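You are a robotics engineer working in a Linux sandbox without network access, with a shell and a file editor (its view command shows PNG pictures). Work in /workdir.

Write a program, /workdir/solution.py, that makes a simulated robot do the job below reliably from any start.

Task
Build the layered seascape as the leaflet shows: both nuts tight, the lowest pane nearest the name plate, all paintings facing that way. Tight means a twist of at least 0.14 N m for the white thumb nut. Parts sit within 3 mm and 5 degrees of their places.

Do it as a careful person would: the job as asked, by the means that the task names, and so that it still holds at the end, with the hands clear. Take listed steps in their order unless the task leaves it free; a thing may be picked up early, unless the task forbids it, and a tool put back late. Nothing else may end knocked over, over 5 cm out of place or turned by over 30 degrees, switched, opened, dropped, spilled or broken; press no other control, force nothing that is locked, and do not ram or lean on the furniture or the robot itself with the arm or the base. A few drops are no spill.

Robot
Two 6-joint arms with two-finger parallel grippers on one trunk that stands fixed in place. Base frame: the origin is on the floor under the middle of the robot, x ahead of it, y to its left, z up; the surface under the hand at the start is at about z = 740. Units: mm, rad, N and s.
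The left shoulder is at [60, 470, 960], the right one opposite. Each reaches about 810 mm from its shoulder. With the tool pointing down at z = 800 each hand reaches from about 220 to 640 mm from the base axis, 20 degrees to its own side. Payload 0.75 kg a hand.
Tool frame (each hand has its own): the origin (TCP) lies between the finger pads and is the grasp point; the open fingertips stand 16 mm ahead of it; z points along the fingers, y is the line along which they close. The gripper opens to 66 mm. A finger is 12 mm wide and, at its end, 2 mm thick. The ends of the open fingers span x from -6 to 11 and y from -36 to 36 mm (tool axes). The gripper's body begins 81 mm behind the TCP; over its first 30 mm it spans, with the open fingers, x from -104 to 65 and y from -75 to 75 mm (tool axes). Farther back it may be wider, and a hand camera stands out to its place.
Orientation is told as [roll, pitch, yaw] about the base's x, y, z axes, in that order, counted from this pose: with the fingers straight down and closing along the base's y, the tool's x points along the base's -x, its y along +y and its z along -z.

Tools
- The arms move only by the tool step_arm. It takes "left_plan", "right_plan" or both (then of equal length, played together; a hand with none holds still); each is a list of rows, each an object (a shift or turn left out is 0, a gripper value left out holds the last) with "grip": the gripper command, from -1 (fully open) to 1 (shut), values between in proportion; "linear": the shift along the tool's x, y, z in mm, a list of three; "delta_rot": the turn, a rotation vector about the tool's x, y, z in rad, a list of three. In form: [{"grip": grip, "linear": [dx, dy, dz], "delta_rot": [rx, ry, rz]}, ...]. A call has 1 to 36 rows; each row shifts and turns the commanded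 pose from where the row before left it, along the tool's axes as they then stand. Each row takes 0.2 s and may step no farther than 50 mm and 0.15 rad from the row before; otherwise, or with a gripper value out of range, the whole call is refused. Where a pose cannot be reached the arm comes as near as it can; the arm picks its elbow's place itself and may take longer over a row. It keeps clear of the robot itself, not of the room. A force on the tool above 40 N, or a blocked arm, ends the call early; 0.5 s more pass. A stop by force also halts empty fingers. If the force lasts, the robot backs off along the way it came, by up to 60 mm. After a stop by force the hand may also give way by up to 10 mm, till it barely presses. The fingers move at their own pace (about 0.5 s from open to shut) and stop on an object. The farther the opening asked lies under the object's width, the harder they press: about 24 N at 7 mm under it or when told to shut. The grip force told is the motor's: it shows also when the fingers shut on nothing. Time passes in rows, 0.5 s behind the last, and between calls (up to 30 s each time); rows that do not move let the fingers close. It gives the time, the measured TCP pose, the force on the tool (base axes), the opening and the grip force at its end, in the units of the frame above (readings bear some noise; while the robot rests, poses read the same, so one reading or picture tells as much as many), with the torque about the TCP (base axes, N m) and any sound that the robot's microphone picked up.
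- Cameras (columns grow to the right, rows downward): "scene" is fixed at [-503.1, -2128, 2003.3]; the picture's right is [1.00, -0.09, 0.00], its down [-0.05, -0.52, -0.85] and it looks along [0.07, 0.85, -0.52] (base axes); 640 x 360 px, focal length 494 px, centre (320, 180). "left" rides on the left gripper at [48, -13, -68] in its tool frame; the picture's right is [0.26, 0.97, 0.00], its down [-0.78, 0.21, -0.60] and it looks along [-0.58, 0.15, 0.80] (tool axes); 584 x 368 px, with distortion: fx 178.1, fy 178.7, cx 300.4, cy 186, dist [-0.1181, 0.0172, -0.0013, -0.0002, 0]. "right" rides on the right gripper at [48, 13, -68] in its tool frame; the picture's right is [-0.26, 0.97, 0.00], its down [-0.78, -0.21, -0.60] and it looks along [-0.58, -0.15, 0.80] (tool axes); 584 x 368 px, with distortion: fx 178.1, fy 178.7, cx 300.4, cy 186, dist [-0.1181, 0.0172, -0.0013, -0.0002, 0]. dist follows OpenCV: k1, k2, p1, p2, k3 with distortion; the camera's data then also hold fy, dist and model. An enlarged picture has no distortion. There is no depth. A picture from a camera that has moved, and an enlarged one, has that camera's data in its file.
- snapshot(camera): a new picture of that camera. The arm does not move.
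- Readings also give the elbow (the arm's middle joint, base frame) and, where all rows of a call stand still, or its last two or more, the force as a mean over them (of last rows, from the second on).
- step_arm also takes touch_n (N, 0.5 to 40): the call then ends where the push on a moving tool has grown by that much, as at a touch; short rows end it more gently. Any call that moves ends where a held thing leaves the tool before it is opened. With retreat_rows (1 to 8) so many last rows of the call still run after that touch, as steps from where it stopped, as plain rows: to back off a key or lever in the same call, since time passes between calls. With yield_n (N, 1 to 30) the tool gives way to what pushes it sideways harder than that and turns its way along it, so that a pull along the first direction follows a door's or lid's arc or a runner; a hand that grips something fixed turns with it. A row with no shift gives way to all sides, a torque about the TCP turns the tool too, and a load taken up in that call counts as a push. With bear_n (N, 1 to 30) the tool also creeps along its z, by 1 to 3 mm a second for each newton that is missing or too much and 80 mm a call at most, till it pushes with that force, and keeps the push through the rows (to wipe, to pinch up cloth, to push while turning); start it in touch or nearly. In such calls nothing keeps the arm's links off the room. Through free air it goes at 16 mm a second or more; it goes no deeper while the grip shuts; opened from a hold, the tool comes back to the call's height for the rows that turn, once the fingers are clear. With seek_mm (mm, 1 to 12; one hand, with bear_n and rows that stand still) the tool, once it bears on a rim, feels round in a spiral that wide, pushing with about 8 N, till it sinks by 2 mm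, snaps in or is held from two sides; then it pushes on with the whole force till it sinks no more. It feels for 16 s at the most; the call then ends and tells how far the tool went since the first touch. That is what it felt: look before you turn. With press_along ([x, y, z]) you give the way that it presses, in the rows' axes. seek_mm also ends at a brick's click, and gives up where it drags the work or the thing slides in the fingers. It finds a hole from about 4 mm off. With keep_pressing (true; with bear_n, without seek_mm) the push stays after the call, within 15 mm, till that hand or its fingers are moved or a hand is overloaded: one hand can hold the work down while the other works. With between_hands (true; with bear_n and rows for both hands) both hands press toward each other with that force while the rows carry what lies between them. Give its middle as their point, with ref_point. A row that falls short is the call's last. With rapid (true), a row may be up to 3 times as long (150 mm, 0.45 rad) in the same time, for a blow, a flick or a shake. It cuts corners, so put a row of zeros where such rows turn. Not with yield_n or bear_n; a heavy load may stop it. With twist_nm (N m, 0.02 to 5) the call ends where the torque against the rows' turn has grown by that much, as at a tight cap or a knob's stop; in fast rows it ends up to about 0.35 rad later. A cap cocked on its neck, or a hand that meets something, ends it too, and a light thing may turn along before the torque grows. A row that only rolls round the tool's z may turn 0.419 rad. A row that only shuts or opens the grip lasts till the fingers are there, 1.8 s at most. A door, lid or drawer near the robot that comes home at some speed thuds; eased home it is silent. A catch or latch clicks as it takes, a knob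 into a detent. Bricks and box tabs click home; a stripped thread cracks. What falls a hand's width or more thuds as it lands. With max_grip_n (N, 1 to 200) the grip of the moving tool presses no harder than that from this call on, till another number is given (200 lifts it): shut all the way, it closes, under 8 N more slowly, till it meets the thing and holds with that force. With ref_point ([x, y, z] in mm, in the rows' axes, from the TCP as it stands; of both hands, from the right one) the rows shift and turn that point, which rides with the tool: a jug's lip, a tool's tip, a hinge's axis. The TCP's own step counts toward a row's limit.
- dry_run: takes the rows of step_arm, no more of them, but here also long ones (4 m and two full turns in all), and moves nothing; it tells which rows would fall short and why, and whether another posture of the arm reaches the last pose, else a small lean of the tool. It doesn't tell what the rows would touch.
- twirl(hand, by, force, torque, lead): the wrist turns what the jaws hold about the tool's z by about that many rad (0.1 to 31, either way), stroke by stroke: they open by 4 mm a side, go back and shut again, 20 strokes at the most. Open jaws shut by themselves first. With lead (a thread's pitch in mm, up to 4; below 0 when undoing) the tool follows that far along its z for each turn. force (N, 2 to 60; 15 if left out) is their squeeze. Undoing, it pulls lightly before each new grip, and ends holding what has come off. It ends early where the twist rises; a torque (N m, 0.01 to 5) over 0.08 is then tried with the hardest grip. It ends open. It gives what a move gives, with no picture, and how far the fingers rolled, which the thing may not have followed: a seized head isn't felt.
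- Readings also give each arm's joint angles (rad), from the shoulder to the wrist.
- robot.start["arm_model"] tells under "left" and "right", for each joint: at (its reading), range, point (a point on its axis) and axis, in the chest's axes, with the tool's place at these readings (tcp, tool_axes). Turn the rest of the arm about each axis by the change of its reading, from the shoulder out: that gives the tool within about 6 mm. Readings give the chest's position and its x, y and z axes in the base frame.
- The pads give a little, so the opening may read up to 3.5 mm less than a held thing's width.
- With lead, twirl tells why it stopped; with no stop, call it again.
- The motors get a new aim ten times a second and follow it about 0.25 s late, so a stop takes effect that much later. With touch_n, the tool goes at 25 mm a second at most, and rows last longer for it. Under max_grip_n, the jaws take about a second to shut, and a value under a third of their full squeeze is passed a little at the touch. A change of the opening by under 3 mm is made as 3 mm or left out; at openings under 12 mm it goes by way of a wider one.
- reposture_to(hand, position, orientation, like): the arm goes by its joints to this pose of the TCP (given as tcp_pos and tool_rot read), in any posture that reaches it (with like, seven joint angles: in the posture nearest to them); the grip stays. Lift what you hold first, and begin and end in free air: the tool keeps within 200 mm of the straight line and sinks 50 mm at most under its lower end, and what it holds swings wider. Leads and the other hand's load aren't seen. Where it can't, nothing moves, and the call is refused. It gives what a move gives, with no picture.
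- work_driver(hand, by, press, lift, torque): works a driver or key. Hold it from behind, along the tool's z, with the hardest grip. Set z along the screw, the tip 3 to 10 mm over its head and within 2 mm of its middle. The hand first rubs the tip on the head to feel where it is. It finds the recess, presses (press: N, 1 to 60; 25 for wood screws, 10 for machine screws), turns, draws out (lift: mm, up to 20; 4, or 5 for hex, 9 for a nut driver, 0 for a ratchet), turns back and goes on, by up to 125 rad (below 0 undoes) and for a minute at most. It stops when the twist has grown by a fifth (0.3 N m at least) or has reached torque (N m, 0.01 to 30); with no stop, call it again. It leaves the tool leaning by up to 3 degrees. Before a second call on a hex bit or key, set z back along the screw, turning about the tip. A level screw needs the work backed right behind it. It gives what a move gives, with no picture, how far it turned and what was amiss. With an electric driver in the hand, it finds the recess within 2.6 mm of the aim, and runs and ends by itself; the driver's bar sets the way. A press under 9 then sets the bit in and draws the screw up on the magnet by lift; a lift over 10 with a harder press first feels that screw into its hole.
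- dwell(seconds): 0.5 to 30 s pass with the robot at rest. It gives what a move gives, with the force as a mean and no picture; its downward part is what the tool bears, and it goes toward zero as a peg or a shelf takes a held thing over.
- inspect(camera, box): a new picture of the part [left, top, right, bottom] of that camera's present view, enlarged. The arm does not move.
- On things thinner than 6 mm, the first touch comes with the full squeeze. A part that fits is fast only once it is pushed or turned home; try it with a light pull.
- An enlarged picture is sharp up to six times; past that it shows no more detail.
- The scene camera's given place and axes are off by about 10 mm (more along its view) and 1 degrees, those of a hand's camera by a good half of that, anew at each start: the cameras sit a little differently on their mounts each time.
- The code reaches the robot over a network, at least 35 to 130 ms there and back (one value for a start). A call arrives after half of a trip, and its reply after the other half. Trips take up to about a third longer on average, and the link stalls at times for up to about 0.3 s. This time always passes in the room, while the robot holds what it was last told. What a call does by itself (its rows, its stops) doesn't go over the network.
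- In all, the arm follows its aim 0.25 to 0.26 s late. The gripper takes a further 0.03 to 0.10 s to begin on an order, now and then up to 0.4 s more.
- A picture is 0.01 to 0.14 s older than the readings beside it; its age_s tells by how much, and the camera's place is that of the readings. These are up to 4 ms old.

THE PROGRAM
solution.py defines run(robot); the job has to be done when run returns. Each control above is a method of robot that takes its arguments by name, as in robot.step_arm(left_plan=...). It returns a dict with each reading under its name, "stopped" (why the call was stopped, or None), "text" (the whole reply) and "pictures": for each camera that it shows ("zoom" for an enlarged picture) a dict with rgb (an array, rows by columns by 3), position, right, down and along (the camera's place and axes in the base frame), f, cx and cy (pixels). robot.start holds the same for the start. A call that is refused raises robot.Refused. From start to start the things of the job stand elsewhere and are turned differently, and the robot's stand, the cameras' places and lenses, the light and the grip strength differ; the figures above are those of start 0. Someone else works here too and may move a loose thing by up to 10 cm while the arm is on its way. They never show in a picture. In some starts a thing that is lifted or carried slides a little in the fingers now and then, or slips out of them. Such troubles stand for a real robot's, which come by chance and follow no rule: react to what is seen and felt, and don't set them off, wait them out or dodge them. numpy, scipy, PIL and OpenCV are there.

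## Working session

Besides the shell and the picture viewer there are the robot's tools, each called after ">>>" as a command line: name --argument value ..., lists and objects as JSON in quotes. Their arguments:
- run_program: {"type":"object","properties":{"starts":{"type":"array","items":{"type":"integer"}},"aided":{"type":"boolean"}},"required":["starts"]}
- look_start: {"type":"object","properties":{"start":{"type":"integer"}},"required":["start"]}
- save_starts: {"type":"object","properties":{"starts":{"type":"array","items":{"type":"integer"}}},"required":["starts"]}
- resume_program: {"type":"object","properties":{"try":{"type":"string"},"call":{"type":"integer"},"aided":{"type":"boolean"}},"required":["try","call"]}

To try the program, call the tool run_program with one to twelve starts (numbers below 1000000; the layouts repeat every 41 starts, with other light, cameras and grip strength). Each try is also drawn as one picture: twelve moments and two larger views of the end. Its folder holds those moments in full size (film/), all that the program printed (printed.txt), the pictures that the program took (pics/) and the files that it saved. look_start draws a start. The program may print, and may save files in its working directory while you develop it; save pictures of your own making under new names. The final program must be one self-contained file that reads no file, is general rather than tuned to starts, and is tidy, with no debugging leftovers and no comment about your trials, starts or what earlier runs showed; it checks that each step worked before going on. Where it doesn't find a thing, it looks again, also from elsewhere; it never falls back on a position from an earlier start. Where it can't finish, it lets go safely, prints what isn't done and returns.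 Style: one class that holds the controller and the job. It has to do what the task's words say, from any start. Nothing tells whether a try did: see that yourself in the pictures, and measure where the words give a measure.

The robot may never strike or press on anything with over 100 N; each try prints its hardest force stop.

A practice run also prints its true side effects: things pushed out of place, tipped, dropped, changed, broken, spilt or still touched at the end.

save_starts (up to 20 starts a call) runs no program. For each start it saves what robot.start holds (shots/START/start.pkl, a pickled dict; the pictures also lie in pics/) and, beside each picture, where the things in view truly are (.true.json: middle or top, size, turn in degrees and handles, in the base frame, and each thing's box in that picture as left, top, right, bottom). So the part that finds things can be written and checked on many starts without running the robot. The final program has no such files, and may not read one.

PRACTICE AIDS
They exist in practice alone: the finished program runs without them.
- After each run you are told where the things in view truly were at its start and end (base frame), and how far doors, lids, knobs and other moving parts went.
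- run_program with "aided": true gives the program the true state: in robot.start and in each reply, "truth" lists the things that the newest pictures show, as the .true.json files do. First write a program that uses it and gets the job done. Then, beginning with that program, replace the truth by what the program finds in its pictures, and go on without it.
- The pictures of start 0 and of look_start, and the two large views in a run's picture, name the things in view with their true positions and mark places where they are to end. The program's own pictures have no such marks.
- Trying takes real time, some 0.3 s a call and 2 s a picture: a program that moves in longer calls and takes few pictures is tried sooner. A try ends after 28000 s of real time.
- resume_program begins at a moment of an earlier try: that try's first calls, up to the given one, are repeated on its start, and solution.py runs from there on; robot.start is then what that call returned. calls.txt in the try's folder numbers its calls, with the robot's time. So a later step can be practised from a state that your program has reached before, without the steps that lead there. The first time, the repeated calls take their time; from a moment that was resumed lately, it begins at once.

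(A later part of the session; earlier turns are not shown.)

```bash
cd /workdir && cat src/c_core.py src/d_motion.py
```

```text
# Prior spread of an arm's errors: joint zeros, sag, shoulder, camera mount, lens, passing slack.
ARM_SPREAD = np.r_[[0.025] * 3, [0.035] * 2, 0.05, 0.002, 0.003, 0.02, 0.02, 0.004, 0.004, 2.0,
                   [0.01] * 3, [4.0] * 3, 0.01, 0.01, 0.01, 0.0012, 0.0015, 0.0015, [0.003] * 3]
ZEROS, SAG, ROOT, MOUNT, LENS, SLACK = (slice(a, b) for a, b in itertools.pairwise((0, 6, 10, 13, 19, 22, 28)))


# What no single fit is trusted beyond: turn, shift, lens (as variances).
FIT_FLOOR = np.array([0.0015] * 3 + [0.15] * 3 + [0.001] * 3) ** 2


def resting(M, shift, yaw):
    """Spread of a thing that lies on something level."""
    up = M[2, :3] ** 2
    return np.r_[0.003 + yaw * up, 0.25 * up + shift * (1 - up)]


IN_HOLDER = np.array([0.012, 0.003, 0.005, 3.0, 0.4, 0.3])

# Where the left hand looks from: x, y, z, and in degrees its yaw and its lean ahead and outward.
SURVEY = ((310, 320, 1000, 0, 0, 0), (330, 200, 960, 70, 10, -20), (320, 120, 990, 20, 12, 0),
          (400, 130, 1000, -90, 0, 0), (440, 110, 980, -30, 25, -15), (600, 280, 1010, -90, 18, 0),
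          (480, 330, 1010, -20, 5, 0))


class SeascapeBuilder:
    """Controller and job."""

    def __init__(self, robot):
        self.robot = robot
        self.reply = robot.start
        self.state = np.zeros(2 * len(ARM_SPREAD))
        self.cov = np.diag(np.tile(ARM_SPREAD, 2) ** 2)
        self.things = []
        self.views = []
        self.arms = {}
        for number, hand in enumerate(SIDE):
            q = backward(hand, reading_pose(self.reply, hand))
            self.arms[hand] = Record(block=np.arange(len(ARM_SPREAD)) + number * len(ARM_SPREAD),
                                     q=q, slack_at=q, aim=q, way=np.zeros(6), trim=np.zeros((2, 6)), held=None)
            self.arms[hand].wide = self.view_of(hand, robot.start["pictures"][hand])
        self.base = self.add("base", base_model(), least_size=25, least_share=0.6)
        self.board = self.add("board", board_model(), least_size=25, least_share=0.45)
        self.leaflet = self.add("leaflet", leaflet_model())
        self.bar = self.add("bar", bar_model(), least_size=12, least_share=0.55, feature=whiteness)
        self.rails = [self.add("rail", rail_model(), least_size=15, least_share=0.45, feature=brownness) for _ in range(2)]
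        self.nuts = [self.add("nut", nut_model(), least_size=4, least_share=0.55, feature=whiteness) for _ in range(2)]
        self.panes = [self.add(name, pane_model(height), least_size=10, least_share=0.4) for name, height in PANES.items()]

    # ------------------------------------------------------------ estimation

    def bend(self, hand, q, errors):
        """How far the joints truly are from their readings."""
        sag = np.zeros(errors.shape[:-1] + (6,))
        sag[..., 1:5] = errors[..., SAG]
        return errors[..., ZEROS] + errors[..., SLACK] + sag * weight_torques(hand, q)

    def root(self, hand, errors):
        lean = errors[..., ROOT]
        return pose(lean * [1, 1, 0], shoulder(hand) + lean * Z) @ move(-shoulder(hand))

    def tool(self, hand, q=None, state=None):
        """Where the tool truly is at these joint readings."""
        arm = self.arms[hand]
        q = arm.q if q is None else q
        errors = (self.state if state is None else state)[..., arm.block]
        return self.root(hand, errors) @ forward(hand, q + self.bend(hand, q, errors))

    def joints(self, hand, M):
        """The joint readings at which the tool truly is at M."""
        errors = self.state[self.arms[hand].block]
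        q = backward(hand, inv(self.root(hand, errors)) @ M)
        return q - self.bend(hand, q, errors)

    def camera(self, view, state=None):
        state = self.state if state is None else state
        mount = untwist(state[..., self.arms[view.hand].block[MOUNT]])
        return self.tool(view.hand, view.q, state) @ view.mount @ mount

    def lens(self, view, state=None):
        return (self.state if state is None else state)[..., self.arms[view.hand].block[LENS]]

    def frame(self, carrier, state=None):
        """The pose of a hand or a thing; with None, of the room."""
        state = self.state if state is None else state
        if carrier is None:
            return np.eye(4)
        if isinstance(carrier, str):
            return self.tool(carrier, state=state)
        return self.frame(carrier.carrier, state) @ carrier.pose @ untwist(state[..., carrier.block])

    def add(self, name, shape, **more):
        """A new thing, not yet found."""
        size = len(self.state)
        self.state, self.cov = np.pad(self.state, (0, 6)), np.pad(self.cov, (0, 6))
        thing = Record(name=name, shape=shape, block=np.arange(size, size + 6), carrier=None, pose=None, **more)
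        self.things.append(thing)
        return thing

    def put(self, thing, carrier, M, spread):
        """Forgets where the thing was: it is at M in its carrier's frame."""
        thing.carrier, thing.pose = carrier, M
        self.state[thing.block] = self.cov[thing.block] = self.cov[:, thing.block] = 0
        self.doubt(thing, spread)

    def doubt(self, thing, spread):
        self.cov[thing.block, thing.block] += np.square(spread)

    def expect(self, view, place, about=None):
        """The pose in the camera's frame, the lens, and their slopes over the state.

        place gives the pose in the room for a stack of states.
        """
        states = self.state + 1e-5 * np.eye(len(self.state) + 1)[:, 1:]
        M = inv(self.camera(view, states)) @ place(states)
        values = np.c_[twist(inv(M[0] if about is None else about) @ M), self.lens(view, states)]
        return M[0], values[0], (values[1:] - values[0]).T / 1e-5

    def blockers(self, view, thing):
        """What may hide the thing, in the camera's frame."""
        back = inv(self.camera(view))
        result = [(other.shape.outer, back @ self.frame(other))
                  for other in self.things if other is not thing and other.pose is not None]
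        return result + [(view.fingers, back @ self.tool(view.hand, view.q))]

    def sight(self, view, shape, place, blockers, spread=np.zeros(6)):
        self.attend(view.hand, view.q)
        M, values, slopes = self.expect(view, place)
        spread = slopes @ self.cov @ slopes.T + np.diag(np.r_[spread ** 2 + FIT_FLOOR[:6], FIT_FLOOR[6:]])
        return fit_edges(view, shape, M, values[6:], spread, blockers)

    def absorb(self, view, place, fit):
        """Kalman update with a fit."""
        soften = inv(np.eye(9) + fit.information * FIT_FLOOR)
        information, push = soften @ fit.information, soften @ fit.push
        before = self.state
        for _ in range(2):
            _, values, slopes = self.expect(view, place, fit.pose)
            miss = values - np.r_[np.zeros(6), fit.lens] + slopes @ (before - self.state)
            gain = self.cov @ slopes.T @ inv(np.eye(9) + information @ slopes @ self.cov @ slopes.T)
            self.state = before + gain @ (push - information @ miss)
        self.cov -= gain @ information @ slopes @ self.cov
        self.cov = (self.cov + self.cov.T) / 2

    def see(self, view, thing):
        """Takes in what the picture tells of the thing. False if it isn't there, None if out of sight."""
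        def place(states):
            return self.frame(thing, states)
        fit = self.sight(view, thing.shape, place, self.blockers(view, thing))
        if fit is None or fit.size < thing.least_size:
            return None
        if fit.share < thing.least_share or fit.surprise > 6:
            return False
        self.absorb(view, place, fit)
        return True

    def see_fingers(self, view):
        """The fingertips show how the camera sits on the hand."""
        def place(states):
            return self.tool(view.hand, view.q, states)
        fit = self.sight(view, fingers_model(self.opening(view.hand)), place, [])
        if fit is not None and fit.share > 0.6:
            self.absorb(view, place, fit)

    def view_of(self, hand, picture):
        axes = np.eye(4)
        axes[:3] = np.array([picture[key] for key in ("right", "down", "along", "position")]).T
        opening = self.opening(hand)
        margin = np.array([0, 0, 0, 1.0])
        return Record(hand=hand, q=self.arms[hand].q, image=picture["rgb"].astype(np.float32),
                      mount=inv(reading_pose(self.reply, hand)) @ untwist(twist(axes)),
                      focal=np.array([picture["f"], picture.get("fy", picture["f"])]),
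                      centre=np.array([picture["cx"], picture["cy"]]) - 0.5,
                      dist=picture.get("dist", np.zeros(5)),
                      fingers=[planes_of(c) - margin for side in (1, -1) for c in finger_corners(side, opening)])

    def opening(self, hand):
        return self.reply[hand + "_opening"]

    def attend(self, hand, q):
        """Makes the arm's slack that of this posture: it changes as the arm moves."""
        arm = self.arms[hand]
        travel = abs(q - arm.slack_at).max()
        if travel > 0.002:
            slack, kept = arm.block[SLACK], 0.95 * np.exp(-travel / 0.6)
            self.state[slack] *= kept
            self.cov[slack] *= kept
            self.cov[:, slack] *= kept
            self.cov[slack, slack] += (1 - kept ** 2) * ARM_SPREAD[SLACK] ** 2
            arm.slack_at = q

    def call(self, control, **arguments):
        reply = getattr(self.robot, control)(**arguments)
        if "left_tcp_pos" in reply:
            self.reply = reply
            for hand, arm in self.arms.items():
                arm.q = backward(hand, reading_pose(reply, hand))
                self.attend(hand, arm.q)
        return reply

    def photograph(self, hand, points=None):
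        """A new picture: of the whole view, or enlarged round these points of the room."""
        arm = self.arms[hand]
        if points is None:
            return self.view_of(hand, self.call("snapshot", camera=hand)["pictures"][hand])
        wide = Record(**{**vars(arm.wide), "q": arm.q})
        pixels = project(wide, carry(inv(self.camera(wide)), points), self.lens(wide))
        size = np.array(wide.image.shape[1::-1])
        low, high = np.clip(pixels.min(0) - 8, 0, size), np.clip(pixels.max(0) + 8, 0, size)
        half = size * np.clip(((high - low) / size).max(), 0.2, 1) / 2
        middle = np.clip((low + high) / 2, half, size - half)
        part = [int(round(v)) for v in np.r_[middle - half, middle + half]]
        return self.view_of(hand, self.call("inspect", camera=hand, box=part)["pictures"]["zoom"])

    # ------------------------------------------------------------ motion

    def lag(self, hand, q, way):
        """How far the aim must lead each joint, against its weight and its friction."""
        weight = weight_torques(hand, q)
        friction = JOINT_FRICTION + 0.00155 * abs(weight) * [0, 1, 0, 0, 0, 0]
        return weight * JOINT_GIVE + way * friction + self.arms[hand].trim[(way > 0).astype(int), range(6)]

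    def drive(self, hand, path, pace=1.0, free=True, grip=None):
        """Moves through these joint readings. In free air, learns from where the arm comes to rest."""
        arm = self.arms[hand]
        start = q = arm.q
        aims = [arm.aim]
        for target in path:
            way = np.where(abs(target - q) > 0.0007, np.sign(target - q), arm.way)
            if (way != arm.way)[1:3].any():
                aims.append(q + self.lag(hand, q, way))
            aims.append(target + self.lag(hand, target, way))
            q, arm.way = target, way
        rows = []
        for a, b in itertools.pairwise(aims):
            poses = forward(hand, np.linspace(a, b, 9))
            steps = twist(inv(poses[:-1]) @ poses[1:])
            size = max(norm(steps[:, :3], axis=1).max() / 0.14, norm(steps[:, 3:], axis=1).max() / 46) * 8
            poses = forward(hand, np.linspace(a, b, int(size / pace) + 2))
            rows += [{"delta_rot": step[:3].tolist(), "linear": step[3:].tolist()}
                     for step in twist(inv(poses[:-1]) @ poses[1:])]
        if grip is not None:
            rows[0]["grip"] = grip
        if abs(q - start).max() > 0.03:
            rows.append({})
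        arm.aim = aims[-1]
        for first in range(0, len(rows), 36):
            reply = self.call("step_arm", **{hand + "_plan": rows[first:first + 36]})
            if reply["stopped"]:
                arm.aim, arm.way = arm.q + self.lag(hand, arm.q, 0 * q), 0 * q
                return False
        if free:
            miss = q - arm.q
            excess = miss - np.clip(miss, -0.008, 0.008)
            same_way = np.array([arm.way <= 0, arm.way > 0])
            arm.trim += excess + np.where(same_way, 0.4, 0.1) * (miss - excess)
        return True

    def glide(self, hand, poses, **options):
        """Moves the tool through these poses, straight from each to the next."""
        path = np.vstack([line(a, b) for a, b in itertools.pairwise([self.tool(hand), *poses])])
        return self.drive(hand, self.joints(hand, path), **options)

    def settle(self, hand, goal, tolerance, tries=5):
        """Moves a short way in free air, and corrects till the tool is this near the goal sideways."""
        for _ in range(tries):
            if not self.glide(hand, [goal], pace=0.6):
                return False
            miss = twist(inv(goal) @ self.tool(hand))
            shift = goal[:3, :3] @ miss[3:]
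            if norm(shift * [1, 1, 0.4]) + 40 * norm(miss[:3]) < tolerance + 0.15:
                break
        return True

    def obstacles(self, hand, skip):
        """Points on everything that this hand must not touch."""
        points = [carry(self.frame(thing), thing.shape.cloud) for thing in self.things
                  if thing.pose is not None and thing.carrier != hand and not any(thing is s for s in skip)]
        return np.vstack(points + [carry(self.tool(OTHER[hand]), HAND_CLOUD)])

    def clearance(self, hand, tools, opening, skip=(), load=None):
        """Least gap round the hand at each of these poses; load holds the corners of what it carries."""
        solids = [c for side in (1, -1) for c in finger_corners(side, opening)] + HAND_SOLIDS
        solids += [] if load is None else [load]
        points = self.obstacles(hand, skip)
        near = norm(points[:, None, :2] - tools[:, :2, 3], axis=2).min(1) < 300
        local = carry(inv(tools), points[near]).astype(np.float32)
        gaps = [carry(tools, np.vstack(solids))[..., 2].min(1) - TABLE]
        for corners in solids:
            planes = planes_of(corners).astype(np.float32)
            gaps.append((local @ planes[:, :3].T + planes[:, 3]).max(2).min(1, initial=300))
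        return np.min(gaps, axis=0)

    def travel(self, hand, goal, grip=None):
        """Goes to a pose in free air, over whatever is in the way."""
        held = self.arms[hand].held
        load = None if held is None else carry(held.pose, held.shape.corners)
        opening = self.opening(hand) if grip is None else max(self.opening(hand), 33 * (1 - grip))
        start, best = self.tool(hand), (-np.inf, None)
        for rise in (None, 0, 25, 50, 80, 110, 150, 200):
            if rise is None:
                path = self.joints(hand, np.array([goal]))
            else:
                top = max(start[2, 3], goal[2, 3]) + rise
                up, down = (within_reach(hand, move((top - M[2, 3]) * Z) @ M) for M in (start, goal))
                path = self.joints(hand, np.vstack([line(start, up, 60), [down], line(down, goal, 60)]))
            dense = np.vstack([np.linspace(a, b, 2 + int(abs(b - a).max() / 0.04))
                               for a, b in itertools.pairwise([self.arms[hand].q, *path])])
            gaps = self.clearance(hand, self.tool(hand, dense), opening, load=load)
            moved = np.r_[0, np.cumsum(norm(np.diff(self.tool(hand, dense)[:, :3, 3], axis=0), axis=1))]
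            wanted = np.minimum(18, np.minimum(gaps[0] + 0.1 * moved, gaps[-1] + 0.1 * (moved[-1] - moved)) - 2)
            if (gaps - wanted).min() > best[0]:
                best = (gaps - wanted).min(), path
            if best[0] >= 0:
                break
        return self.drive(hand, best[1], pace=1.0 if held is None else 0.6, grip=grip)

    def withdraw(self, hand):
        """Takes the hand out of the other one's way."""
        rest = flat(300, 330 * SIDE[hand], 0, 1000) @ DOWN
        if norm(self.tool(hand)[:3, 3] - rest[:3, 3]) > 30:
            self.travel(hand, rest)

    def grip(self, hand, opening):
        """Sets the opening; 0 is the full squeeze."""
        self.call("step_arm", **{hand + "_plan": [{"grip": grip_for(opening)}]})

    def lookout(self, target, distance, toward=-Z, hands=SIDE):
        """A hand and a pose from which its camera sees this point clear of the fingers, looking about that way."""
        leans = radians([[x, y, 0] for x in range(-48, 49, 12) for y in range(-48, 49, 12) if np.hypot(x, y) < 55])
        turns = (pose(leans)[:, None] @ spin(Z, np.arange(12) * pi / 6) @ DOWN).reshape(-1, 4, 4)
        rays = carry(turns, CLEAR_RAY)
        options = []
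        for hand in hands:
            arm = self.arms[hand]
            tools = move(target - distance * rays - carry(turns, arm.wide.mount[:3, 3])) @ turns
            cost = (effort(hand, tools) + 0.4 * norm(backward(hand, tools) - arm.q, axis=1)
                    + 6 * norm(rays - toward / norm(toward), axis=1))
            for k in np.argsort(cost)[:60]:
                if np.isfinite(cost[k]) and self.clearance(hand, tools[k:k + 1], 66)[0] > 20:
                    options.append((cost[k], hand, tools[k]))
                    break
        return min(options, key=lambda option: option[0])[1:] if options else None

    def view_from(self, target, distance, toward=-Z, hands=SIDE, points=None):
        """Takes a camera to where it sees this point, and gives its picture."""
        for hand in hands:
            if self.arms[hand].held is not None:
                hands = [h for h in hands if h != hand]
        found = self.lookout(target, distance, toward, hands)
        if found is None:
            return None
        hand, tool = found
        self.make_room(hand, tool)
        self.travel(hand, tool, grip=-1)
        return self.photograph(hand, points)

    def make_room(self, hand, tool):
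        other = self.tool(OTHER[hand])[:3, 3]
        if min(SIDE[hand] * (M[1, 3] - other[1]) for M in (tool, self.tool(hand))) < 330:
            self.withdraw(OTHER[hand])
```

```bash
cd /workdir && cat src/e_find.py dev/rec.py dev/env.py dev/x2.py dev/u4.py mk.sh mont.py; ls runs/013_start19 runs/013_start19/pics
```

```text
    # ------------------------------------------------------------ finding things

    def top_view(self, views, height):
        """Log colours of the plane at this height as seen from above, and where they are known."""
        points = np.dstack([GRID, np.full(GRID.shape[:2], height)])
        layers, weights = [], []
        for view in views:
            camera, lens = self.camera(view), self.lens(view)
            local = carry(inv(camera), points)
            coarse = local[1::3, 1::3]
            shown = in_sight(view, coarse.reshape(-1, 3), lens, self.blockers(view, None))
            shown = cv2.resize(shown.reshape(coarse.shape[:2]).astype(np.uint8), GRID.shape[1::-1])
            feather = np.clip(cv2.distanceTransform(shown, cv2.DIST_L2, 3) / 6 - 0.3, 0, 1)
            steep = (camera[2, 3] - height) / norm(local, axis=2)
            weights.append(feather * steep ** 8 * (steep > 0.4))
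            layers.append(np.log(sample(view.image, project(view, local, lens)) + 10))
        layers, weights = np.array(layers), np.array(weights)[..., None]
        total = weights.sum(0) + 1e-9
        rough = (layers * weights).sum(0) / total
        for layer, weight in zip(layers, weights[..., 0]):
            if (weight > 0.05).any():
                layer -= np.median((layer - rough)[weight > 0.05], axis=0)
        return (layers * weights).sum(0) / total, total[..., 0] > 1e-4

    def match(self, thing, views, poses, shift, yaw):
        """Takes the thing to be at whichever of these poses the pictures bear out best, if any."""
        thing.pose, best = None, (0, None)
        for M in poses:
            fits = [self.sight(view, thing.shape, lambda _: M, self.blockers(view, thing), resting(M, shift, yaw))
                    for view in views]
            fits = [fit for fit in fits if fit is not None and fit.size >= thing.least_size]
            support, size = sum(fit.share * fit.size for fit in fits), sum(fit.size for fit in fits)
            if support > (thing.least_share + 0.1) * size and support - 0.6 * size > best[0]:
                best = support - 0.6 * size, M
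        if best[1] is None:
            return False
        self.put(thing, None, best[1], resting(best[1], 1.5 * shift, yaw))
        return any([self.see(view, thing) for view in views])

    def survey(self):
        """Pictures of the whole table from high up, in postures that also tell the arms' errors."""
        views = []
        for hand, side in SIDE.items():
            self.withdraw(hand)
        for hand, side in SIDE.items():
            for x, y, z, yaw, ahead, out in SURVEY:
                lean = radians([out * side, -ahead, 0])
                self.travel(hand, pose(lean, (x, y * side, z)) @ spin(Z, radians(yaw * side)) @ DOWN, grip=-1)
                views.append(self.photograph(hand))
            self.withdraw(hand)
        for view in views[::2]:
            self.see_fingers(view)
        return views

    def find_base(self, views):
        spots = []
        for view in views:
            logs, known = self.top_view([view], FLOOR + DECK)
            spots += [(*spot, view) for spot in patches(np.clip(warmth(logs), 0, 1), known, (165, 165), 22,
                                                        radians(np.arange(0, 90, 15)), 1)]
        spots.sort(key=lambda spot: -spot[0])
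        for _, x, y, yaw, view in spots:
            if self.match(self.base, [view], flat(x, y, yaw + np.array([0, pi / 2])), 8, 0.12):
                if sum(bool(self.see(spot[-1], self.base)) for spot in spots if spot[-1] is not view) >= 2:
                    return True
        return False

    def find_board(self, views):
        logs, known = self.top_view(views, FLOOR + 4)
        M = find_board(warmth(logs), known)
        self.put(self.board, None, M, resting(M, 4, 0.015))
        self.put(self.leaflet, self.board, LEAFLET_ON_BOARD, np.zeros(6))
        for pane, (x, y) in zip(self.panes, HOLDERS):
            self.put(pane, self.board, flat(x, y, -pi / 2, 0), IN_HOLDER)
        return sum(bool(self.see(view, self.board)) for view in views) >= 3

    def ground(self, x, y):
        """Height of what a thing would lie on there."""
        for thing, half, height in ((self.base, (92, 92), FLOOR + DECK), (self.board, (275, 380), FLOOR)):
            if thing.pose is not None and (abs(carry(inv(self.frame(thing)), (x, y, FLOOR))[:2]) < half).all():
                return height
        return TABLE

    def spots(self, thing, views):
        """Where on the table the pictures show something like this thing."""
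        logs, known = self.top_view(views, FLOOR + 12)
        local = carry(inv(self.frame(self.board)), np.dstack([GRID, 0 * GRID[..., 0]]))
        known &= (local[..., 0] > -305) & (abs(local[..., 1]) < 500)
        size = np.ptp(thing.shape.corners, axis=0)[:2] - 4
        yaws = radians([0, 45] if thing.name == "nut" else np.arange(0, 180, 6))
        return [spot[1:] for spot in patches(thing.feature(logs), known, size, 3 + size[1] / 3.5, yaws, 3)
                if spot[0] > 0.25]

    def examine(self, thing, x, y, yaw):
        """Looks at a spot from near by; true if the thing lies there, in any way."""
        corners = thing.shape.corners
        middle, length = corners.mean(0), np.ptp(corners, axis=0).max()
        spot = np.array([x, y, self.ground(x, y)])
        around = carry(flat(x, y, yaw, spot[2]), corners + np.sign(corners - middle) * 12)
        view = self.view_from(spot + 10 * Z, 170 + length / 4, points=around)
        poses = []
        for roll in range(4):
            rest = spin(X, roll * pi / 2) @ move(-middle)
            rest = move(-carry(rest, corners)[:, 2].min() * Z) @ rest
            turns = (0, pi) if thing.name != "nut" else np.arange(12) * pi / 6 if roll == 1 else (0,)
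            poses += [flat(x, y, yaw + turn, spot[2]) @ rest for turn in turns]
        return view is not None and self.match(thing, [view], poses, 5, 0.08)


import pickle, time, traceback
np.set_printoptions(suppress=True,linewidth=190,precision=2)
def pp(M):
    t=twist(M); return f"({t[3]:.1f},{t[4]:.1f},{t[5]:.1f}|{degrees(t[0]):.1f},{degrees(t[1]):.1f},{degrees(t[2]):.1f})"
class Rec:
    def __init__(s,r):
        s.r=r; s.start=r.start; s.Refused=r.Refused; s.log=[('start',{},s.slim(r.start))]; s.n=0; s.f=open('log.txt','w')
    def slim(s,r): return {**r,'pictures':{c:{k:v for k,v in p.items() if k!='rgb'} for c,p in (r.get('pictures') or {}).items()}}
    def __getattr__(s,name):
        def f(**k):
            r=getattr(s.r,name)(**k); s.n+=1; s.log.append((name,k,s.slim(r)))
            if r.get('stopped'): s.say('STOPPED',name,r['stopped'])
            for l in r['text'].split('\n'):
                if l and not l.startswith(('t:','left_','right_','chest','left joints','right joints')) and name not in('snapshot','inspect'): s.say('  TEXT',l[:200])
            return r
        return f
    def say(s,*a): print(s.n,*a,file=s.f,flush=True)
    def save(s): pickle.dump(s.log,open('log.pkl','wb'))
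import glob,pickle,time,json,sys,os
exec(''.join(open(f).read() for f in sorted(glob.glob('/workdir/src/[a-y]_*.py'))))
np.set_printoptions(suppress=True,linewidth=190,precision=2)
def overlay(view,items,scale=1.5,blockers=()):
    im=cv2.resize(view.image.clip(0,255).astype(np.uint8),None,fx=scale,fy=scale,interpolation=cv2.INTER_CUBIC)
    for it in items:
        shape,M,lens=it[:3]; e=visible_edges(view,shape,M,lens,it[3] if len(it)>3 else blockers)
        if e is None: continue
        for a in (e.pixels+.5)*scale-.5: cv2.circle(im,tuple(int(round(v*4)) for v in a),3,(255,0,255),-1,cv2.LINE_AA,2)
    return im
def sheet(ims,name='/tmp/m.png',cols=2):
    h=max(i.shape[0] for i in ims);w=max(i.shape[1] for i in ims)
    ims=[np.pad(i,((0,h-i.shape[0]),(0,w-i.shape[1]),(0,0))) for i in ims]; ims+=[ims[0]*0]*(-len(ims)%cols)
    cv2.imwrite(name,np.vstack([np.hstack(ims[i:i+cols]) for i in range(0,len(ims),cols)])[...,::-1])
def label(im,t): cv2.putText(im,str(t),(4,16),0,.5,(255,0,0),1,cv2.LINE_AA); return im
def pp(M):
    t=twist(M); return f"({t[3]:.1f},{t[4]:.1f},{t[5]:.1f}|{degrees(t[0]):.1f},{degrees(t[1]):.1f},{degrees(t[2]):.1f})"
def load(d):
    d='/workdir/runs/'+d; L=pickle.load(open(d+'/log.pkl','rb')); F=sorted(glob.glob(d+'/pics/*.png'),key=lambda f:int(f.split('/')[-1].split('_')[0]))
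    for n,(name,k,r) in enumerate(L):
        for c,p in r['pictures'].items():
            f=next((f for f in F if f.endswith(c+'.png')),None)
            if f: F.remove(f); p['rgb']=cv2.imread(f)[...,::-1]
    return L
def truths(L):
    T={}
    for n,k,r in L:
        for t in r.get('truth') or []: T[(t['name'],tuple(t['centre']))]=t
    return list(T.values())
def views_of(L):
    B=SeascapeBuilder(Record(start=L[0][2])); V=[]
    for n,(name,k,r) in enumerate(L):
        if 'left_tcp_pos' in r:
            B.reply=r
            for h,a in B.arms.items(): a.q=backward(h,reading_pose(r,h))
        for c,p in r['pictures'].items():
            if c!='scene' and k.get('camera')!='scene': v=B.view_of(k.get('camera',c),p); v.n=n; V.append(v)
    return B,V
def run(robot):
    r=Rec(robot); B=SeascapeBuilder(r); tags={}
    try:
        V=B.survey(); r.say(B.find_base(V),B.find_board(V))
        for t in [B.bar]+B.rails+B.nuts:
            for s in B.spots(t,V):
                ok=B.examine(t,*s); r.say(t.name,np.array(s),ok,ok and pp(B.frame(t)))
                if ok: break
        def shoot(t,at,dist,way,half):
            M=B.frame(t); c=carry(M,at); v=B.view_from(c,dist,M[:3,:3]@np.array(way,float) if t.name!='nut' else np.array(way,float))
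            if v is None: return
            B.see(v,B.base); B.see(v,B.board); tags[r.n]=None
            B.photograph(v.hand,c+box(-1,1,-1,1,-1,1)*half); tags[r.n]=B.things.index(t) if 0 else [i for i,x in enumerate(B.things) if x is t][0]
        R=B.rails[0]
        for at,way,half in (((0,0,13),(0,.7,-1),(60,17,13)),((40,-10,13),(0,0,-1),(25,12,10)),((-60,-10,13),(.5,.6,-1),(25,12,10)),((0,0,13),(-.7,.3,-1),(86,17,13))): shoot(R,at,135,way,half)
        for way in ((0,0,-1),(0,.6,-1),(.6,0,-1)): shoot(B.bar,(0,0,8),140,way,(75,11,8))
        for N in B.nuts:
            if N.pose is not None:
                for way in ((0.7,0,-1),(0,.7,-1),(0,-.7,-1)): shoot(N,(0,0,9),140,way,(14,14,14))
        for k,way in ((0,(0,1,-1)),(0,(0,-.5,-1)),(0,(.3,0,-1)),(1,(0,1,-1)),(1,(0,0,-1)),(2,(0,.7,-1)),(3,(0,.5,-1)),(4,(-.6,.3,-1)),(5,(0,.8,-1)),(6,(0,.8,-1))):
            P=B.panes[k]; h=PANES[P.name]; shoot(P,(0,0,h/2),150+h/2,way,(62,12,h/2))
        for way,at,half in (((0,0,-1),(0,0,18),(92,92,5)),((.8,0,-1),(-80,0,10),(15,50,10)),((0,.7,-1),(0,-71,30),(70,10,25))): shoot(B.base,at,150,way,half)
        for h in SIDE:
            B.withdraw(h)
            B.photograph(h,carry(B.tool(h),box(-10,10,-40,40,-10,18))); tags[r.n]='f'
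    except Exception: traceback.print_exc()
    finally: r.save(); pickle.dump((tags,[(t.name,None if t.pose is None else B.frame(t)) for t in B.things]),open('tags.pkl','wb'))
exec(open('/workdir/dev/env.py').read())
S=base_model()
for st,b in ((0,(535,30)),(19,(485,-20)),(30,(435,-20))):
    L=pickle.load(open(f'/workdir/runs/008_start{st}/log.pkl','rb')); s0=pickle.load(open(f'/workdir/shots/{st}/start.pkl','rb'))
    B=SeascapeBuilder(Record(start=s0)); base=B.add('base',S,least_size=20,least_share=.5); B.put(base,None,flat(*b,0),standing(10,.03))
    for h in SIDE: B.see_fingers(B.view_of(h,s0['pictures'][h]))
    t0=time.time(); out=[]
    for e in L:
        B.take_readings(e['last']); v=B.view_of(e['cam'],e['pic'])
        if e['tag']=='f':
            if e['last'][e['cam']+'_opening']>10: B.see_fingers(v)
            continue
        pl=lambda s:B.frame(base,s); M0=B.expect(v,pl)[0]; f=B.sight(v,S,pl,B.blockers(v,base))
        ok=B.see(v,base); d=twist(inv(M0)@f.pose)
        out.append(f"{e['cam'][0]}{'' if ok else '!'}{f.share:.2f}/{f.surprise:.1f}/{norm(d[3:]):.1f}")
    print(st,' '.join(out)); print(pp(B.frame(base)),(time.time()-t0)/len(L))
    for h in SIDE:
        x=B.state[B.arms[h].block]; sd=np.sqrt(B.cov.diagonal())[B.arms[h].block]
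        print(' ',h,'zeros',degrees(x[ZEROS]),'sag',x[SAG]*1e3,'root',x[ROOT]*[1e3,1e3,1],'mount',x[MOUNT]*[57,57,57,1,1,1],'lens',x[LENS]*1e3,'+-',sd[LENS]*1e3)
#!/bin/sh
cd /workdir; cat src/[a-y]_*.py dev/rec.py dev/$1.py > solution.py; python3 -c "import solution" && wc -l solution.py
import sys
from PIL import Image, ImageDraw
def mont(files,out,cols=2,rot=False,scale=1.0):
    ims=[Image.open(f).convert('RGB') for f in files]
    if rot: ims=[i.rotate(180) for i in ims]
    if scale!=1: ims=[i.resize((int(i.width*scale),int(i.height*scale)),Image.LANCZOS) for i in ims]
    w=max(i.width for i in ims);h=max(i.height for i in ims)
    rows=(len(ims)+cols-1)//cols
    M=Image.new('RGB',(w*cols,h*rows))
    d=ImageDraw.Draw(M)
    for k,i in enumerate(ims):
        M.paste(i,((k%cols)*w,(k//cols)*h)); d.text(((k%cols)*w+3,(k//cols)*h+3),files[k].split('/')[-1],fill=(255,0,0))
    M.save(out)
if __name__=='__main__':
    a=sys.argv
    mont(a[5:],a[1],int(a[2]),a[3]=='1',float(a[4]))
runs/013_start19:
calls.txt
film
film.png
log.pkl
log.txt
pics
printed.txt
solution.py
tags.pkl

runs/013_start19/pics:
000_left.json
000_left.png
000_right.json
000_right.png
000_scene.json
000_scene.png
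005_left.json
005_left.png
007_left.json
007_left.png
010_left.json
010_left.png
012_left.json
012_left.png
015_left.json
015_left.png
017_left.json
017_left.png
020_left.json
020_left.png
023_right.json
023_right.png
026_right.json
026_right.png
028_right.json
028_right.png
031_right.json
031_right.png
033_right.json
033_right.png
036_right.json
036_right.png
038_right.json
038_right.png
043_zoom.json
043_zoom.png
046_zoom.json
046_zoom.png
049_zoom.json
049_zoom.png
052_zoom.json
052_zoom.png
055_zoom.json
055_zoom.png
057_zoom.json
057_zoom.png
060_right.json
060_right.png
061_zoom.json
061_zoom.png
063_right.json
063_right.png
064_zoom.json
064_zoom.png
067_right.json
067_right.png
068_zoom.json
068_zoom.png
070_right.json
070_right.png
071_zoom.json
071_zoom.png
074_right.json
074_right.png
075_zoom.json
075_zoom.png
079_right.json
079_right.png
080_zoom.json
080_zoom.png
086_left.json
086_left.png
087_zoom.json
087_zoom.png
090_left.json
090_left.png
091_zoom.json
091_zoom.png
093_left.json
093_left.png
094_zoom.json
094_zoom.png
097_left.json
097_left.png
098_zoom.json
098_zoom.png
100_right.json
100_right.png
101_zoom.json
101_zoom.png
104_right.json
104_right.png
105_zoom.json
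105_zoom.png
107_right.json
107_right.png
108_zoom.json
108_zoom.png
111_left.json
111_left.png
112_zoom.json
112_zoom.png
114_left.json
114_left.png
115_zoom.json
115_zoom.png
117_right.json
117_right.png
118_zoom.json
118_zoom.png
121_left.json
121_left.png
122_zoom.json
122_zoom.png
124_left.json
124_left.png
125_zoom.json
125_zoom.png
127_right.json
127_right.png
128_zoom.json
128_zoom.png
131_left.json
131_left.png
132_zoom.json
132_zoom.png
135_right.json
135_right.png
136_zoom.json
136_zoom.png
139_right.json
139_right.png
140_zoom.json
140_zoom.png
142_right.json
142_right.png
143_zoom.json
143_zoom.png
144_zoom.json
144_zoom.png
146_zoom.json
146_zoom.png
```

```bash
cd /workdir && cd runs/013_start19/pics && python3 ../../../mont.py /tmp/m.png 3 0 0.9 061_zoom.png 064_zoom.png 068_zoom.png 071_zoom.png 075_zoom.png 080_zoom.png 087_zoom.png 091_zoom.png 094_zoom.png && python3 -c "
from PIL import Image
print(Image.open('061_zoom.png').size)"
```

```text
(584, 372)
```

View /tmp/m.png

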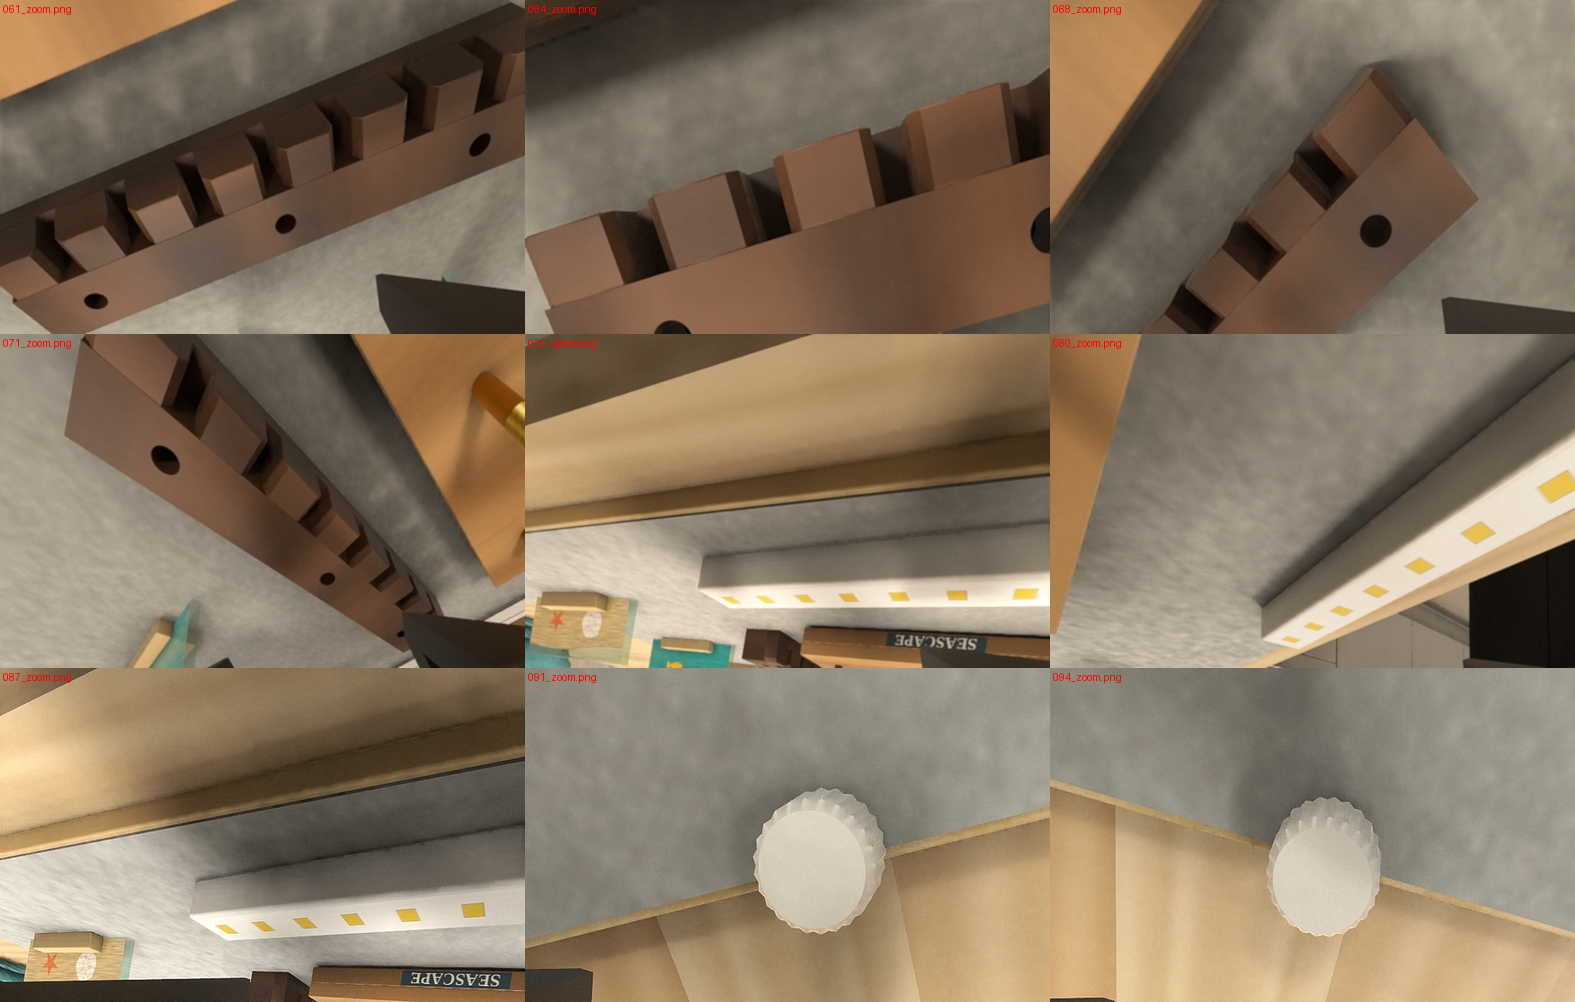

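```bash
cd /workdir && cat tab.py; python3 tab.py 2>/dev/null | head -60; cat runs/013_start19/printed.txt | head
```

```text
import json,pickle,glob,sys
for s in range(41):
    try: d=pickle.load(open(f'shots/{s}/start.pkl','rb'))
    except: continue
    T={}
    for c in ('scene','left','right'):
        for t in json.load(open(f'shots/{s}/pics/000_{c}.true.json'))['things']:
            T[(t['name'],tuple(t['centre']))]=t
    out=[]
    for k in sorted(T):
        t=T[k]
        n=t['name']
        if n in('seascape base','light bar','notched rail','white thumb nut','sand pane','sunset pane','hill pane','surf pane'):
            out.append(f"{n.split()[-1] if 'pane' not in n else n[:4]}({t['centre'][0]:.0f},{t['centre'][1]:.0f},{t['centre'][2]:.0f}|{t['yaw']:.0f})")
    print(s,' '.join(out))
0 hill(630,-265,805|-90) bar(388,13,758|10) rail(544,-144,763|91) rail(545,169,763|90) sand(405,-245,775|-90) base(535,30,778|-90) suns(652,325,811|-90) surf(390,305,781|-90) nut(422,285,759|-178) nut(466,-101,759|167)
1 hill(634,-270,805|-89) bar(390,34,758|7) rail(523,177,763|-110) rail(547,-115,763|-89) sand(409,-253,775|-89) base(535,24,778|-89) suns(648,320,811|-89) surf(386,297,781|-89) nut(340,254,759|17) nut(467,-219,759|-22)
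2 hill(573,-252,805|-90) bar(327,42,758|0) rail(487,182,763|90) rail(488,-97,763|-90) sand(348,-233,775|-90) base(477,42,778|-90) suns(594,338,811|-90) surf(332,317,781|-90) nut(284,162,759|100) nut(469,320,759|-176)
3 hill(572,-263,805|-90) bar(298,-63,758|6) rail(484,171,763|90) rail(486,-108,763|-90) sand(347,-244,775|-90) base(475,31,778|-90) suns(591,327,811|-90) surf(329,306,781|-90) nut(346,-72,759|39) nut(351,220,759|-175)
4 hill(621,-271,805|-91) bar(370,65,758|-152) rail(539,-113,763|-91) rail(544,165,763|89) sand(396,-247,775|-91) base(531,26,778|-91) suns(654,319,811|-91) surf(391,304,781|-91) nut(420,204,759|76) nut(459,-198,759|127)
5 hill(635,-281,805|-89) bar(376,-80,758|-164) rail(478,180,763|85) rail(548,-126,763|-89) sand(410,-264,775|-89) base(535,13,778|-89) suns(648,310,811|-89) surf(386,285,781|-89) nut(343,210,759|65) nut(706,-221,759|-53)
6 hill(624,-257,805|-86) bar(327,125,758|-168) rail(486,-116,763|-74) rail(507,170,763|94) sand(398,-253,775|-86) base(507,31,778|-86) suns(603,333,811|-86) surf(343,294,781|-86) nut(308,258,759|-45) nut(347,-164,759|-152)
7 hill(627,-266,805|-89) bar(388,6,758|-175) rail(535,167,763|91) rail(540,-112,763|-89) sand(402,-250,775|-89) base(527,27,778|-89) suns(639,324,811|-89) surf(377,300,781|-89) nut(331,280,759|159) nut(338,-171,759|-34)
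8 hill(580,-315,805|-90) bar(336,-68,758|-177) rail(299,290,763|175) rail(495,-159,763|-90) sand(355,-295,775|-90) base(485,-20,778|-90) suns(603,275,811|-90) surf(340,255,781|-90) nut(375,277,759|30) nut(430,-261,759|27)
9 hill(592,-153,805|-88) bar(337,133,758|2) rail(491,278,763|92) rail(502,0,763|-88) sand(367,-141,775|-88) base(487,139,778|-88) suns(593,438,811|-88) surf(332,408,781|-88) nut(289,80,759|-85) nut(358,14,759|51)
10 hill(621,-277,805|-91) bar(351,5,758|-172) rail(538,-120,763|-91) rail(542,158,763|89) sand(396,-254,775|-91) base(530,19,778|-91) suns(652,312,811|-91) surf(389,296,781|-91) nut(434,206,759|-133)
11 hill(578,-312,805|-89) bar(330,-19,758|1) rail(489,122,763|91) rail(492,-157,763|-89) sand(353,-294,775|-89) base(480,-18,778|-89) suns(595,279,811|-89) surf(333,256,781|-89) nut(294,-168,759|-113) nut(389,334,759|-65)
12 hill(630,-265,805|-90) bar(385,30,758|0) rail(459,-184,763|-166) rail(523,194,763|-104) sand(405,-245,775|-90) base(535,30,778|-90) suns(652,325,811|-90) surf(390,305,781|-90) nut(345,288,759|-107) nut(364,-219,759|-116)
13 hill(616,-284,805|-90) bar(371,12,758|0) rail(531,-128,763|-90) rail(531,151,763|90) sand(391,-264,775|-90) base(521,11,778|-90) suns(639,306,811|-90) surf(377,287,781|-90) nut(360,180,759|64) nut(492,226,759|147)
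14 hill(618,-270,805|-90) bar(354,41,758|167) rail(533,165,763|90) rail(537,-215,763|-2) sand(393,-250,775|-90) base(523,25,778|-90) suns(640,320,811|-90) surf(377,300,781|-90) nut(372,148,759|-7) nut(409,204,759|140)
15 hill(630,-262,805|-89) bar(361,-61,758|-169) rail(540,171,763|91) rail(543,-107,763|-89) sand(405,-245,775|-89) base(532,32,778|-89) suns(646,328,811|-89) surf(383,305,781|-89) nut(415,205,759|-178) nut(438,-195,759|-32)
16 hill(597,-333,805|-88) bar(342,-47,758|2) rail(497,98,763|92) rail(507,-180,763|-88) sand(371,-321,775|-88) base(492,-42,778|-88) suns(599,257,811|-88) surf(337,228,781|-88) nut(386,254,759|-42) nut(505,-230,759|91)
17 hill(563,-167,805|-86) bar(304,75,758|4) rail(441,-57,763|88) rail(448,260,763|94) sand(338,-164,775|-86) base(448,120,778|-86) suns(544,423,811|-86) surf(284,384,781|-86) nut(414,307,759|-129) nut(517,-129,759|-38)
18 hill(569,-319,805|-91) bar(304,-105,758|-3) rail(443,-177,763|92) rail(495,117,763|89) sand(344,-294,775|-91) base(508,-47,778|-177) suns(606,270,811|-91) surf(343,256,781|-91) nut(380,-279,759|-171) nut(388,326,759|110)
19 hill(580,-315,805|-90) bar(313,-47,758|4) rail(495,-159,763|-90) rail(495,119,763|90) sand(355,-295,775|-90) base(485,-20,778|-90) suns(603,275,811|-90) surf(340,255,781|-90) nut(417,356,759|-9)
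20 hill(566,-116,805|-90) bar(328,205,758|172) rail(483,41,763|-90) rail(485,319,763|90) sand(342,-94,775|-90) base(474,180,778|-90) suns(594,474,811|-90) surf(331,456,781|-90) nut(285,53,759|-82) nut(326,89,759|-125)
21 hill(575,-331,805|-90) bar(310,88,758|14) rail(492,103,763|90) rail(496,-187,763|-76) sand(350,-310,775|-90) base(481,-36,778|-90) suns(600,259,811|-90) surf(337,240,781|-90) nut(297,-282,759|-56) nut(377,316,759|124)
22 hill(587,-262,805|-88) bar(352,-14,758|4) rail(490,169,763|92) rail(498,-109,763|-88) sand(362,-249,775|-88) base(484,30,778|-88) suns(593,328,811|-88) surf(331,301,781|-88) nut(313,141,759|-162) nut(407,-164,759|-111)
23 hill(585,-242,805|-89) bar(333,48,758|1) rail(370,205,763|100) rail(497,-88,763|-89) sand(360,-227,775|-89) base(502,53,778|-96) suns(594,349,811|-89) surf(332,323,781|-89) nut(311,-163,759|100) nut(389,319,759|-93)
24 hill(630,-265,805|-90) bar(434,278,758|-10) rail(514,-133,763|85) rail(545,169,763|90) sand(405,-245,775|-90) base(433,40,778|90) suns(653,325,811|-90) surf(390,305,781|-90) nut(421,167,759|-38) nut(564,-221,759|149)
25 hill(578,-276,805|-90) bar(335,83,758|171) rail(493,-120,763|-90) rail(494,158,763|90) sand(353,-256,775|-90) base(483,19,778|-90) suns(601,314,811|-90) surf(339,294,781|-90) nut(293,-59,759|-101) nut(361,-146,759|-128)
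26 hill(627,-273,805|-90) bar(344,-61,758|-2) rail(538,161,763|90) rail(540,-118,763|-90) sand(402,-255,775|-90) base(529,21,778|-90) suns(644,317,811|-90) surf(382,295,781|-90) nut(416,177,759|-94) nut(430,-193,759|27)
27 hill(578,-312,805|-89) bar(329,-19,758|1) rail(488,122,763|91) rail(491,-157,763|-89) sand(353,-294,775|-89) base(479,-18,778|-89) suns(594,279,811|-89) surf(331,256,781|-89) nut(359,333,759|-98)
28 hill(554,-160,805|-87) bar(277,155,758|-175) rail(452,289,763|109) rail(462,-9,763|-87) sand(329,-151,775|-87) base(445,130,778|-87) suns(549,430,811|-87) surf(287,398,781|-87) nut(303,17,759|60) nut(394,-119,759|-136)
29 hill(580,-315,805|-90) bar(330,-57,758|-4) rail(495,-159,763|-90) rail(495,119,763|90) sand(355,-295,775|-90) base(485,-20,778|-90) suns(602,275,811|-90) surf(340,255,781|-90) nut(437,-255,759|-5) nut(456,372,749|35)
30 hill(530,-315,805|-90) bar(307,-62,758|-173) rail(445,-159,763|-90) rail(445,119,763|90) sand(305,-295,775|-90) base(435,-20,778|-90) suns(552,275,811|-90) surf(290,255,781|-90) nut(271,172,759|-92) nut(401,322,759|-5)
31 hill(558,-262,805|-87) bar(300,22,758|3) rail(453,168,763|93) rail(622,-293,763|-13) sand(332,-252,775|-87) base(450,29,778|-87) suns(554,329,811|-87) surf(293,297,781|-87) nut(288,136,759|-158) nut(323,-163,759|15)
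32 hill(639,-327,805|-89) bar(405,-62,758|-1) rail(547,106,763|91) rail(551,-172,763|-89) sand(413,-310,775|-89) base(539,-33,778|-89) suns(652,264,811|-89) surf(390,240,781|-89) nut(543,341,759|24) nut(598,-289,759|10)
33 hill(578,-318,805|-90) bar(331,-25,758|0) rail(490,116,763|90) rail(492,-163,763|-90) sand(353,-300,775|-90) base(481,-24,778|-90) suns(596,272,811|-90) surf(334,250,781|-90) nut(288,-135,759|156) nut(294,270,759|30)
34 hill(576,-271,805|-90) bar(329,22,758|0) rail(427,-147,763|84) rail(488,162,763|90) sand(351,-253,775|-90) base(479,23,778|-90) suns(594,319,811|-90) surf(332,297,781|-90) nut(453,212,759|172) nut(531,-237,759|8)
35 hill(628,-282,805|-90) bar(376,3,758|-152) rail(470,-183,763|1) rail(546,153,763|90) sand(404,-261,775|-90) base(535,14,778|-90) suns(654,308,811|-90) surf(392,289,781|-90) nut(367,122,759|162) nut(554,-224,759|-30)
36 hill(625,-253,805|-90) bar(344,32,758|-177) rail(541,181,763|90) rail(552,-131,763|-86) sand(400,-233,775|-90) base(530,42,778|-90) suns(648,337,811|-90) surf(386,317,781|-90) nut(367,-129,759|0) nut(443,273,759|-108)
37 hill(627,-264,805|-90) bar(352,-178,758|-4) rail(543,-108,763|-90) rail(545,170,763|90) sand(402,-243,775|-90) base(474,34,778|-11) suns(654,326,811|-90) surf(391,307,781|-90) nut(349,178,759|-165) nut(455,-188,759|96)
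38 hill(575,-325,805|-90) bar(317,-26,758|-27) rail(487,109,763|90) rail(489,-170,763|-90) sand(349,-306,775|-90) base(478,-31,778|-90) suns(594,265,811|-90) surf(332,244,781|-90) nut(324,-139,759|-155) nut(386,379,750|3)
39 hill(631,-270,805|-90) bar(407,-1,758|3) rail(423,228,763|-2) rail(475,-208,763|-2) sand(406,-251,775|-90) base(535,25,778|-90) suns(651,320,811|-90) surf(388,299,781|-90) nut(525,308,759|37) nut(573,-222,759|75)
```

```bash
cd /workdir && cd runs/013_start38/pics && ls *zoom.png | tr '\n' ' ' && python3 ../../../mont.py /tmp/m.png 3 0 0.9 $(ls *zoom.png | head -9)
```

```text
042_zoom.png 045_zoom.png 048_zoom.png 051_zoom.png 053_zoom.png 056_zoom.png 058_zoom.png 061_zoom.png 063_zoom.png 067_zoom.png 070_zoom.png 074_zoom.png 077_zoom.png 081_zoom.png 084_zoom.png 087_zoom.png 091_zoom.png 095_zoom.png 098_zoom.png 102_zoom.png 105_zoom.png 108_zoom.png 112_zoom.png 115_zoom.png 119_zoom.png 122_zoom.png 127_zoom.png 130_zoom.png 134_zoom.png 135_zoom.png 137_zoom.png 
```

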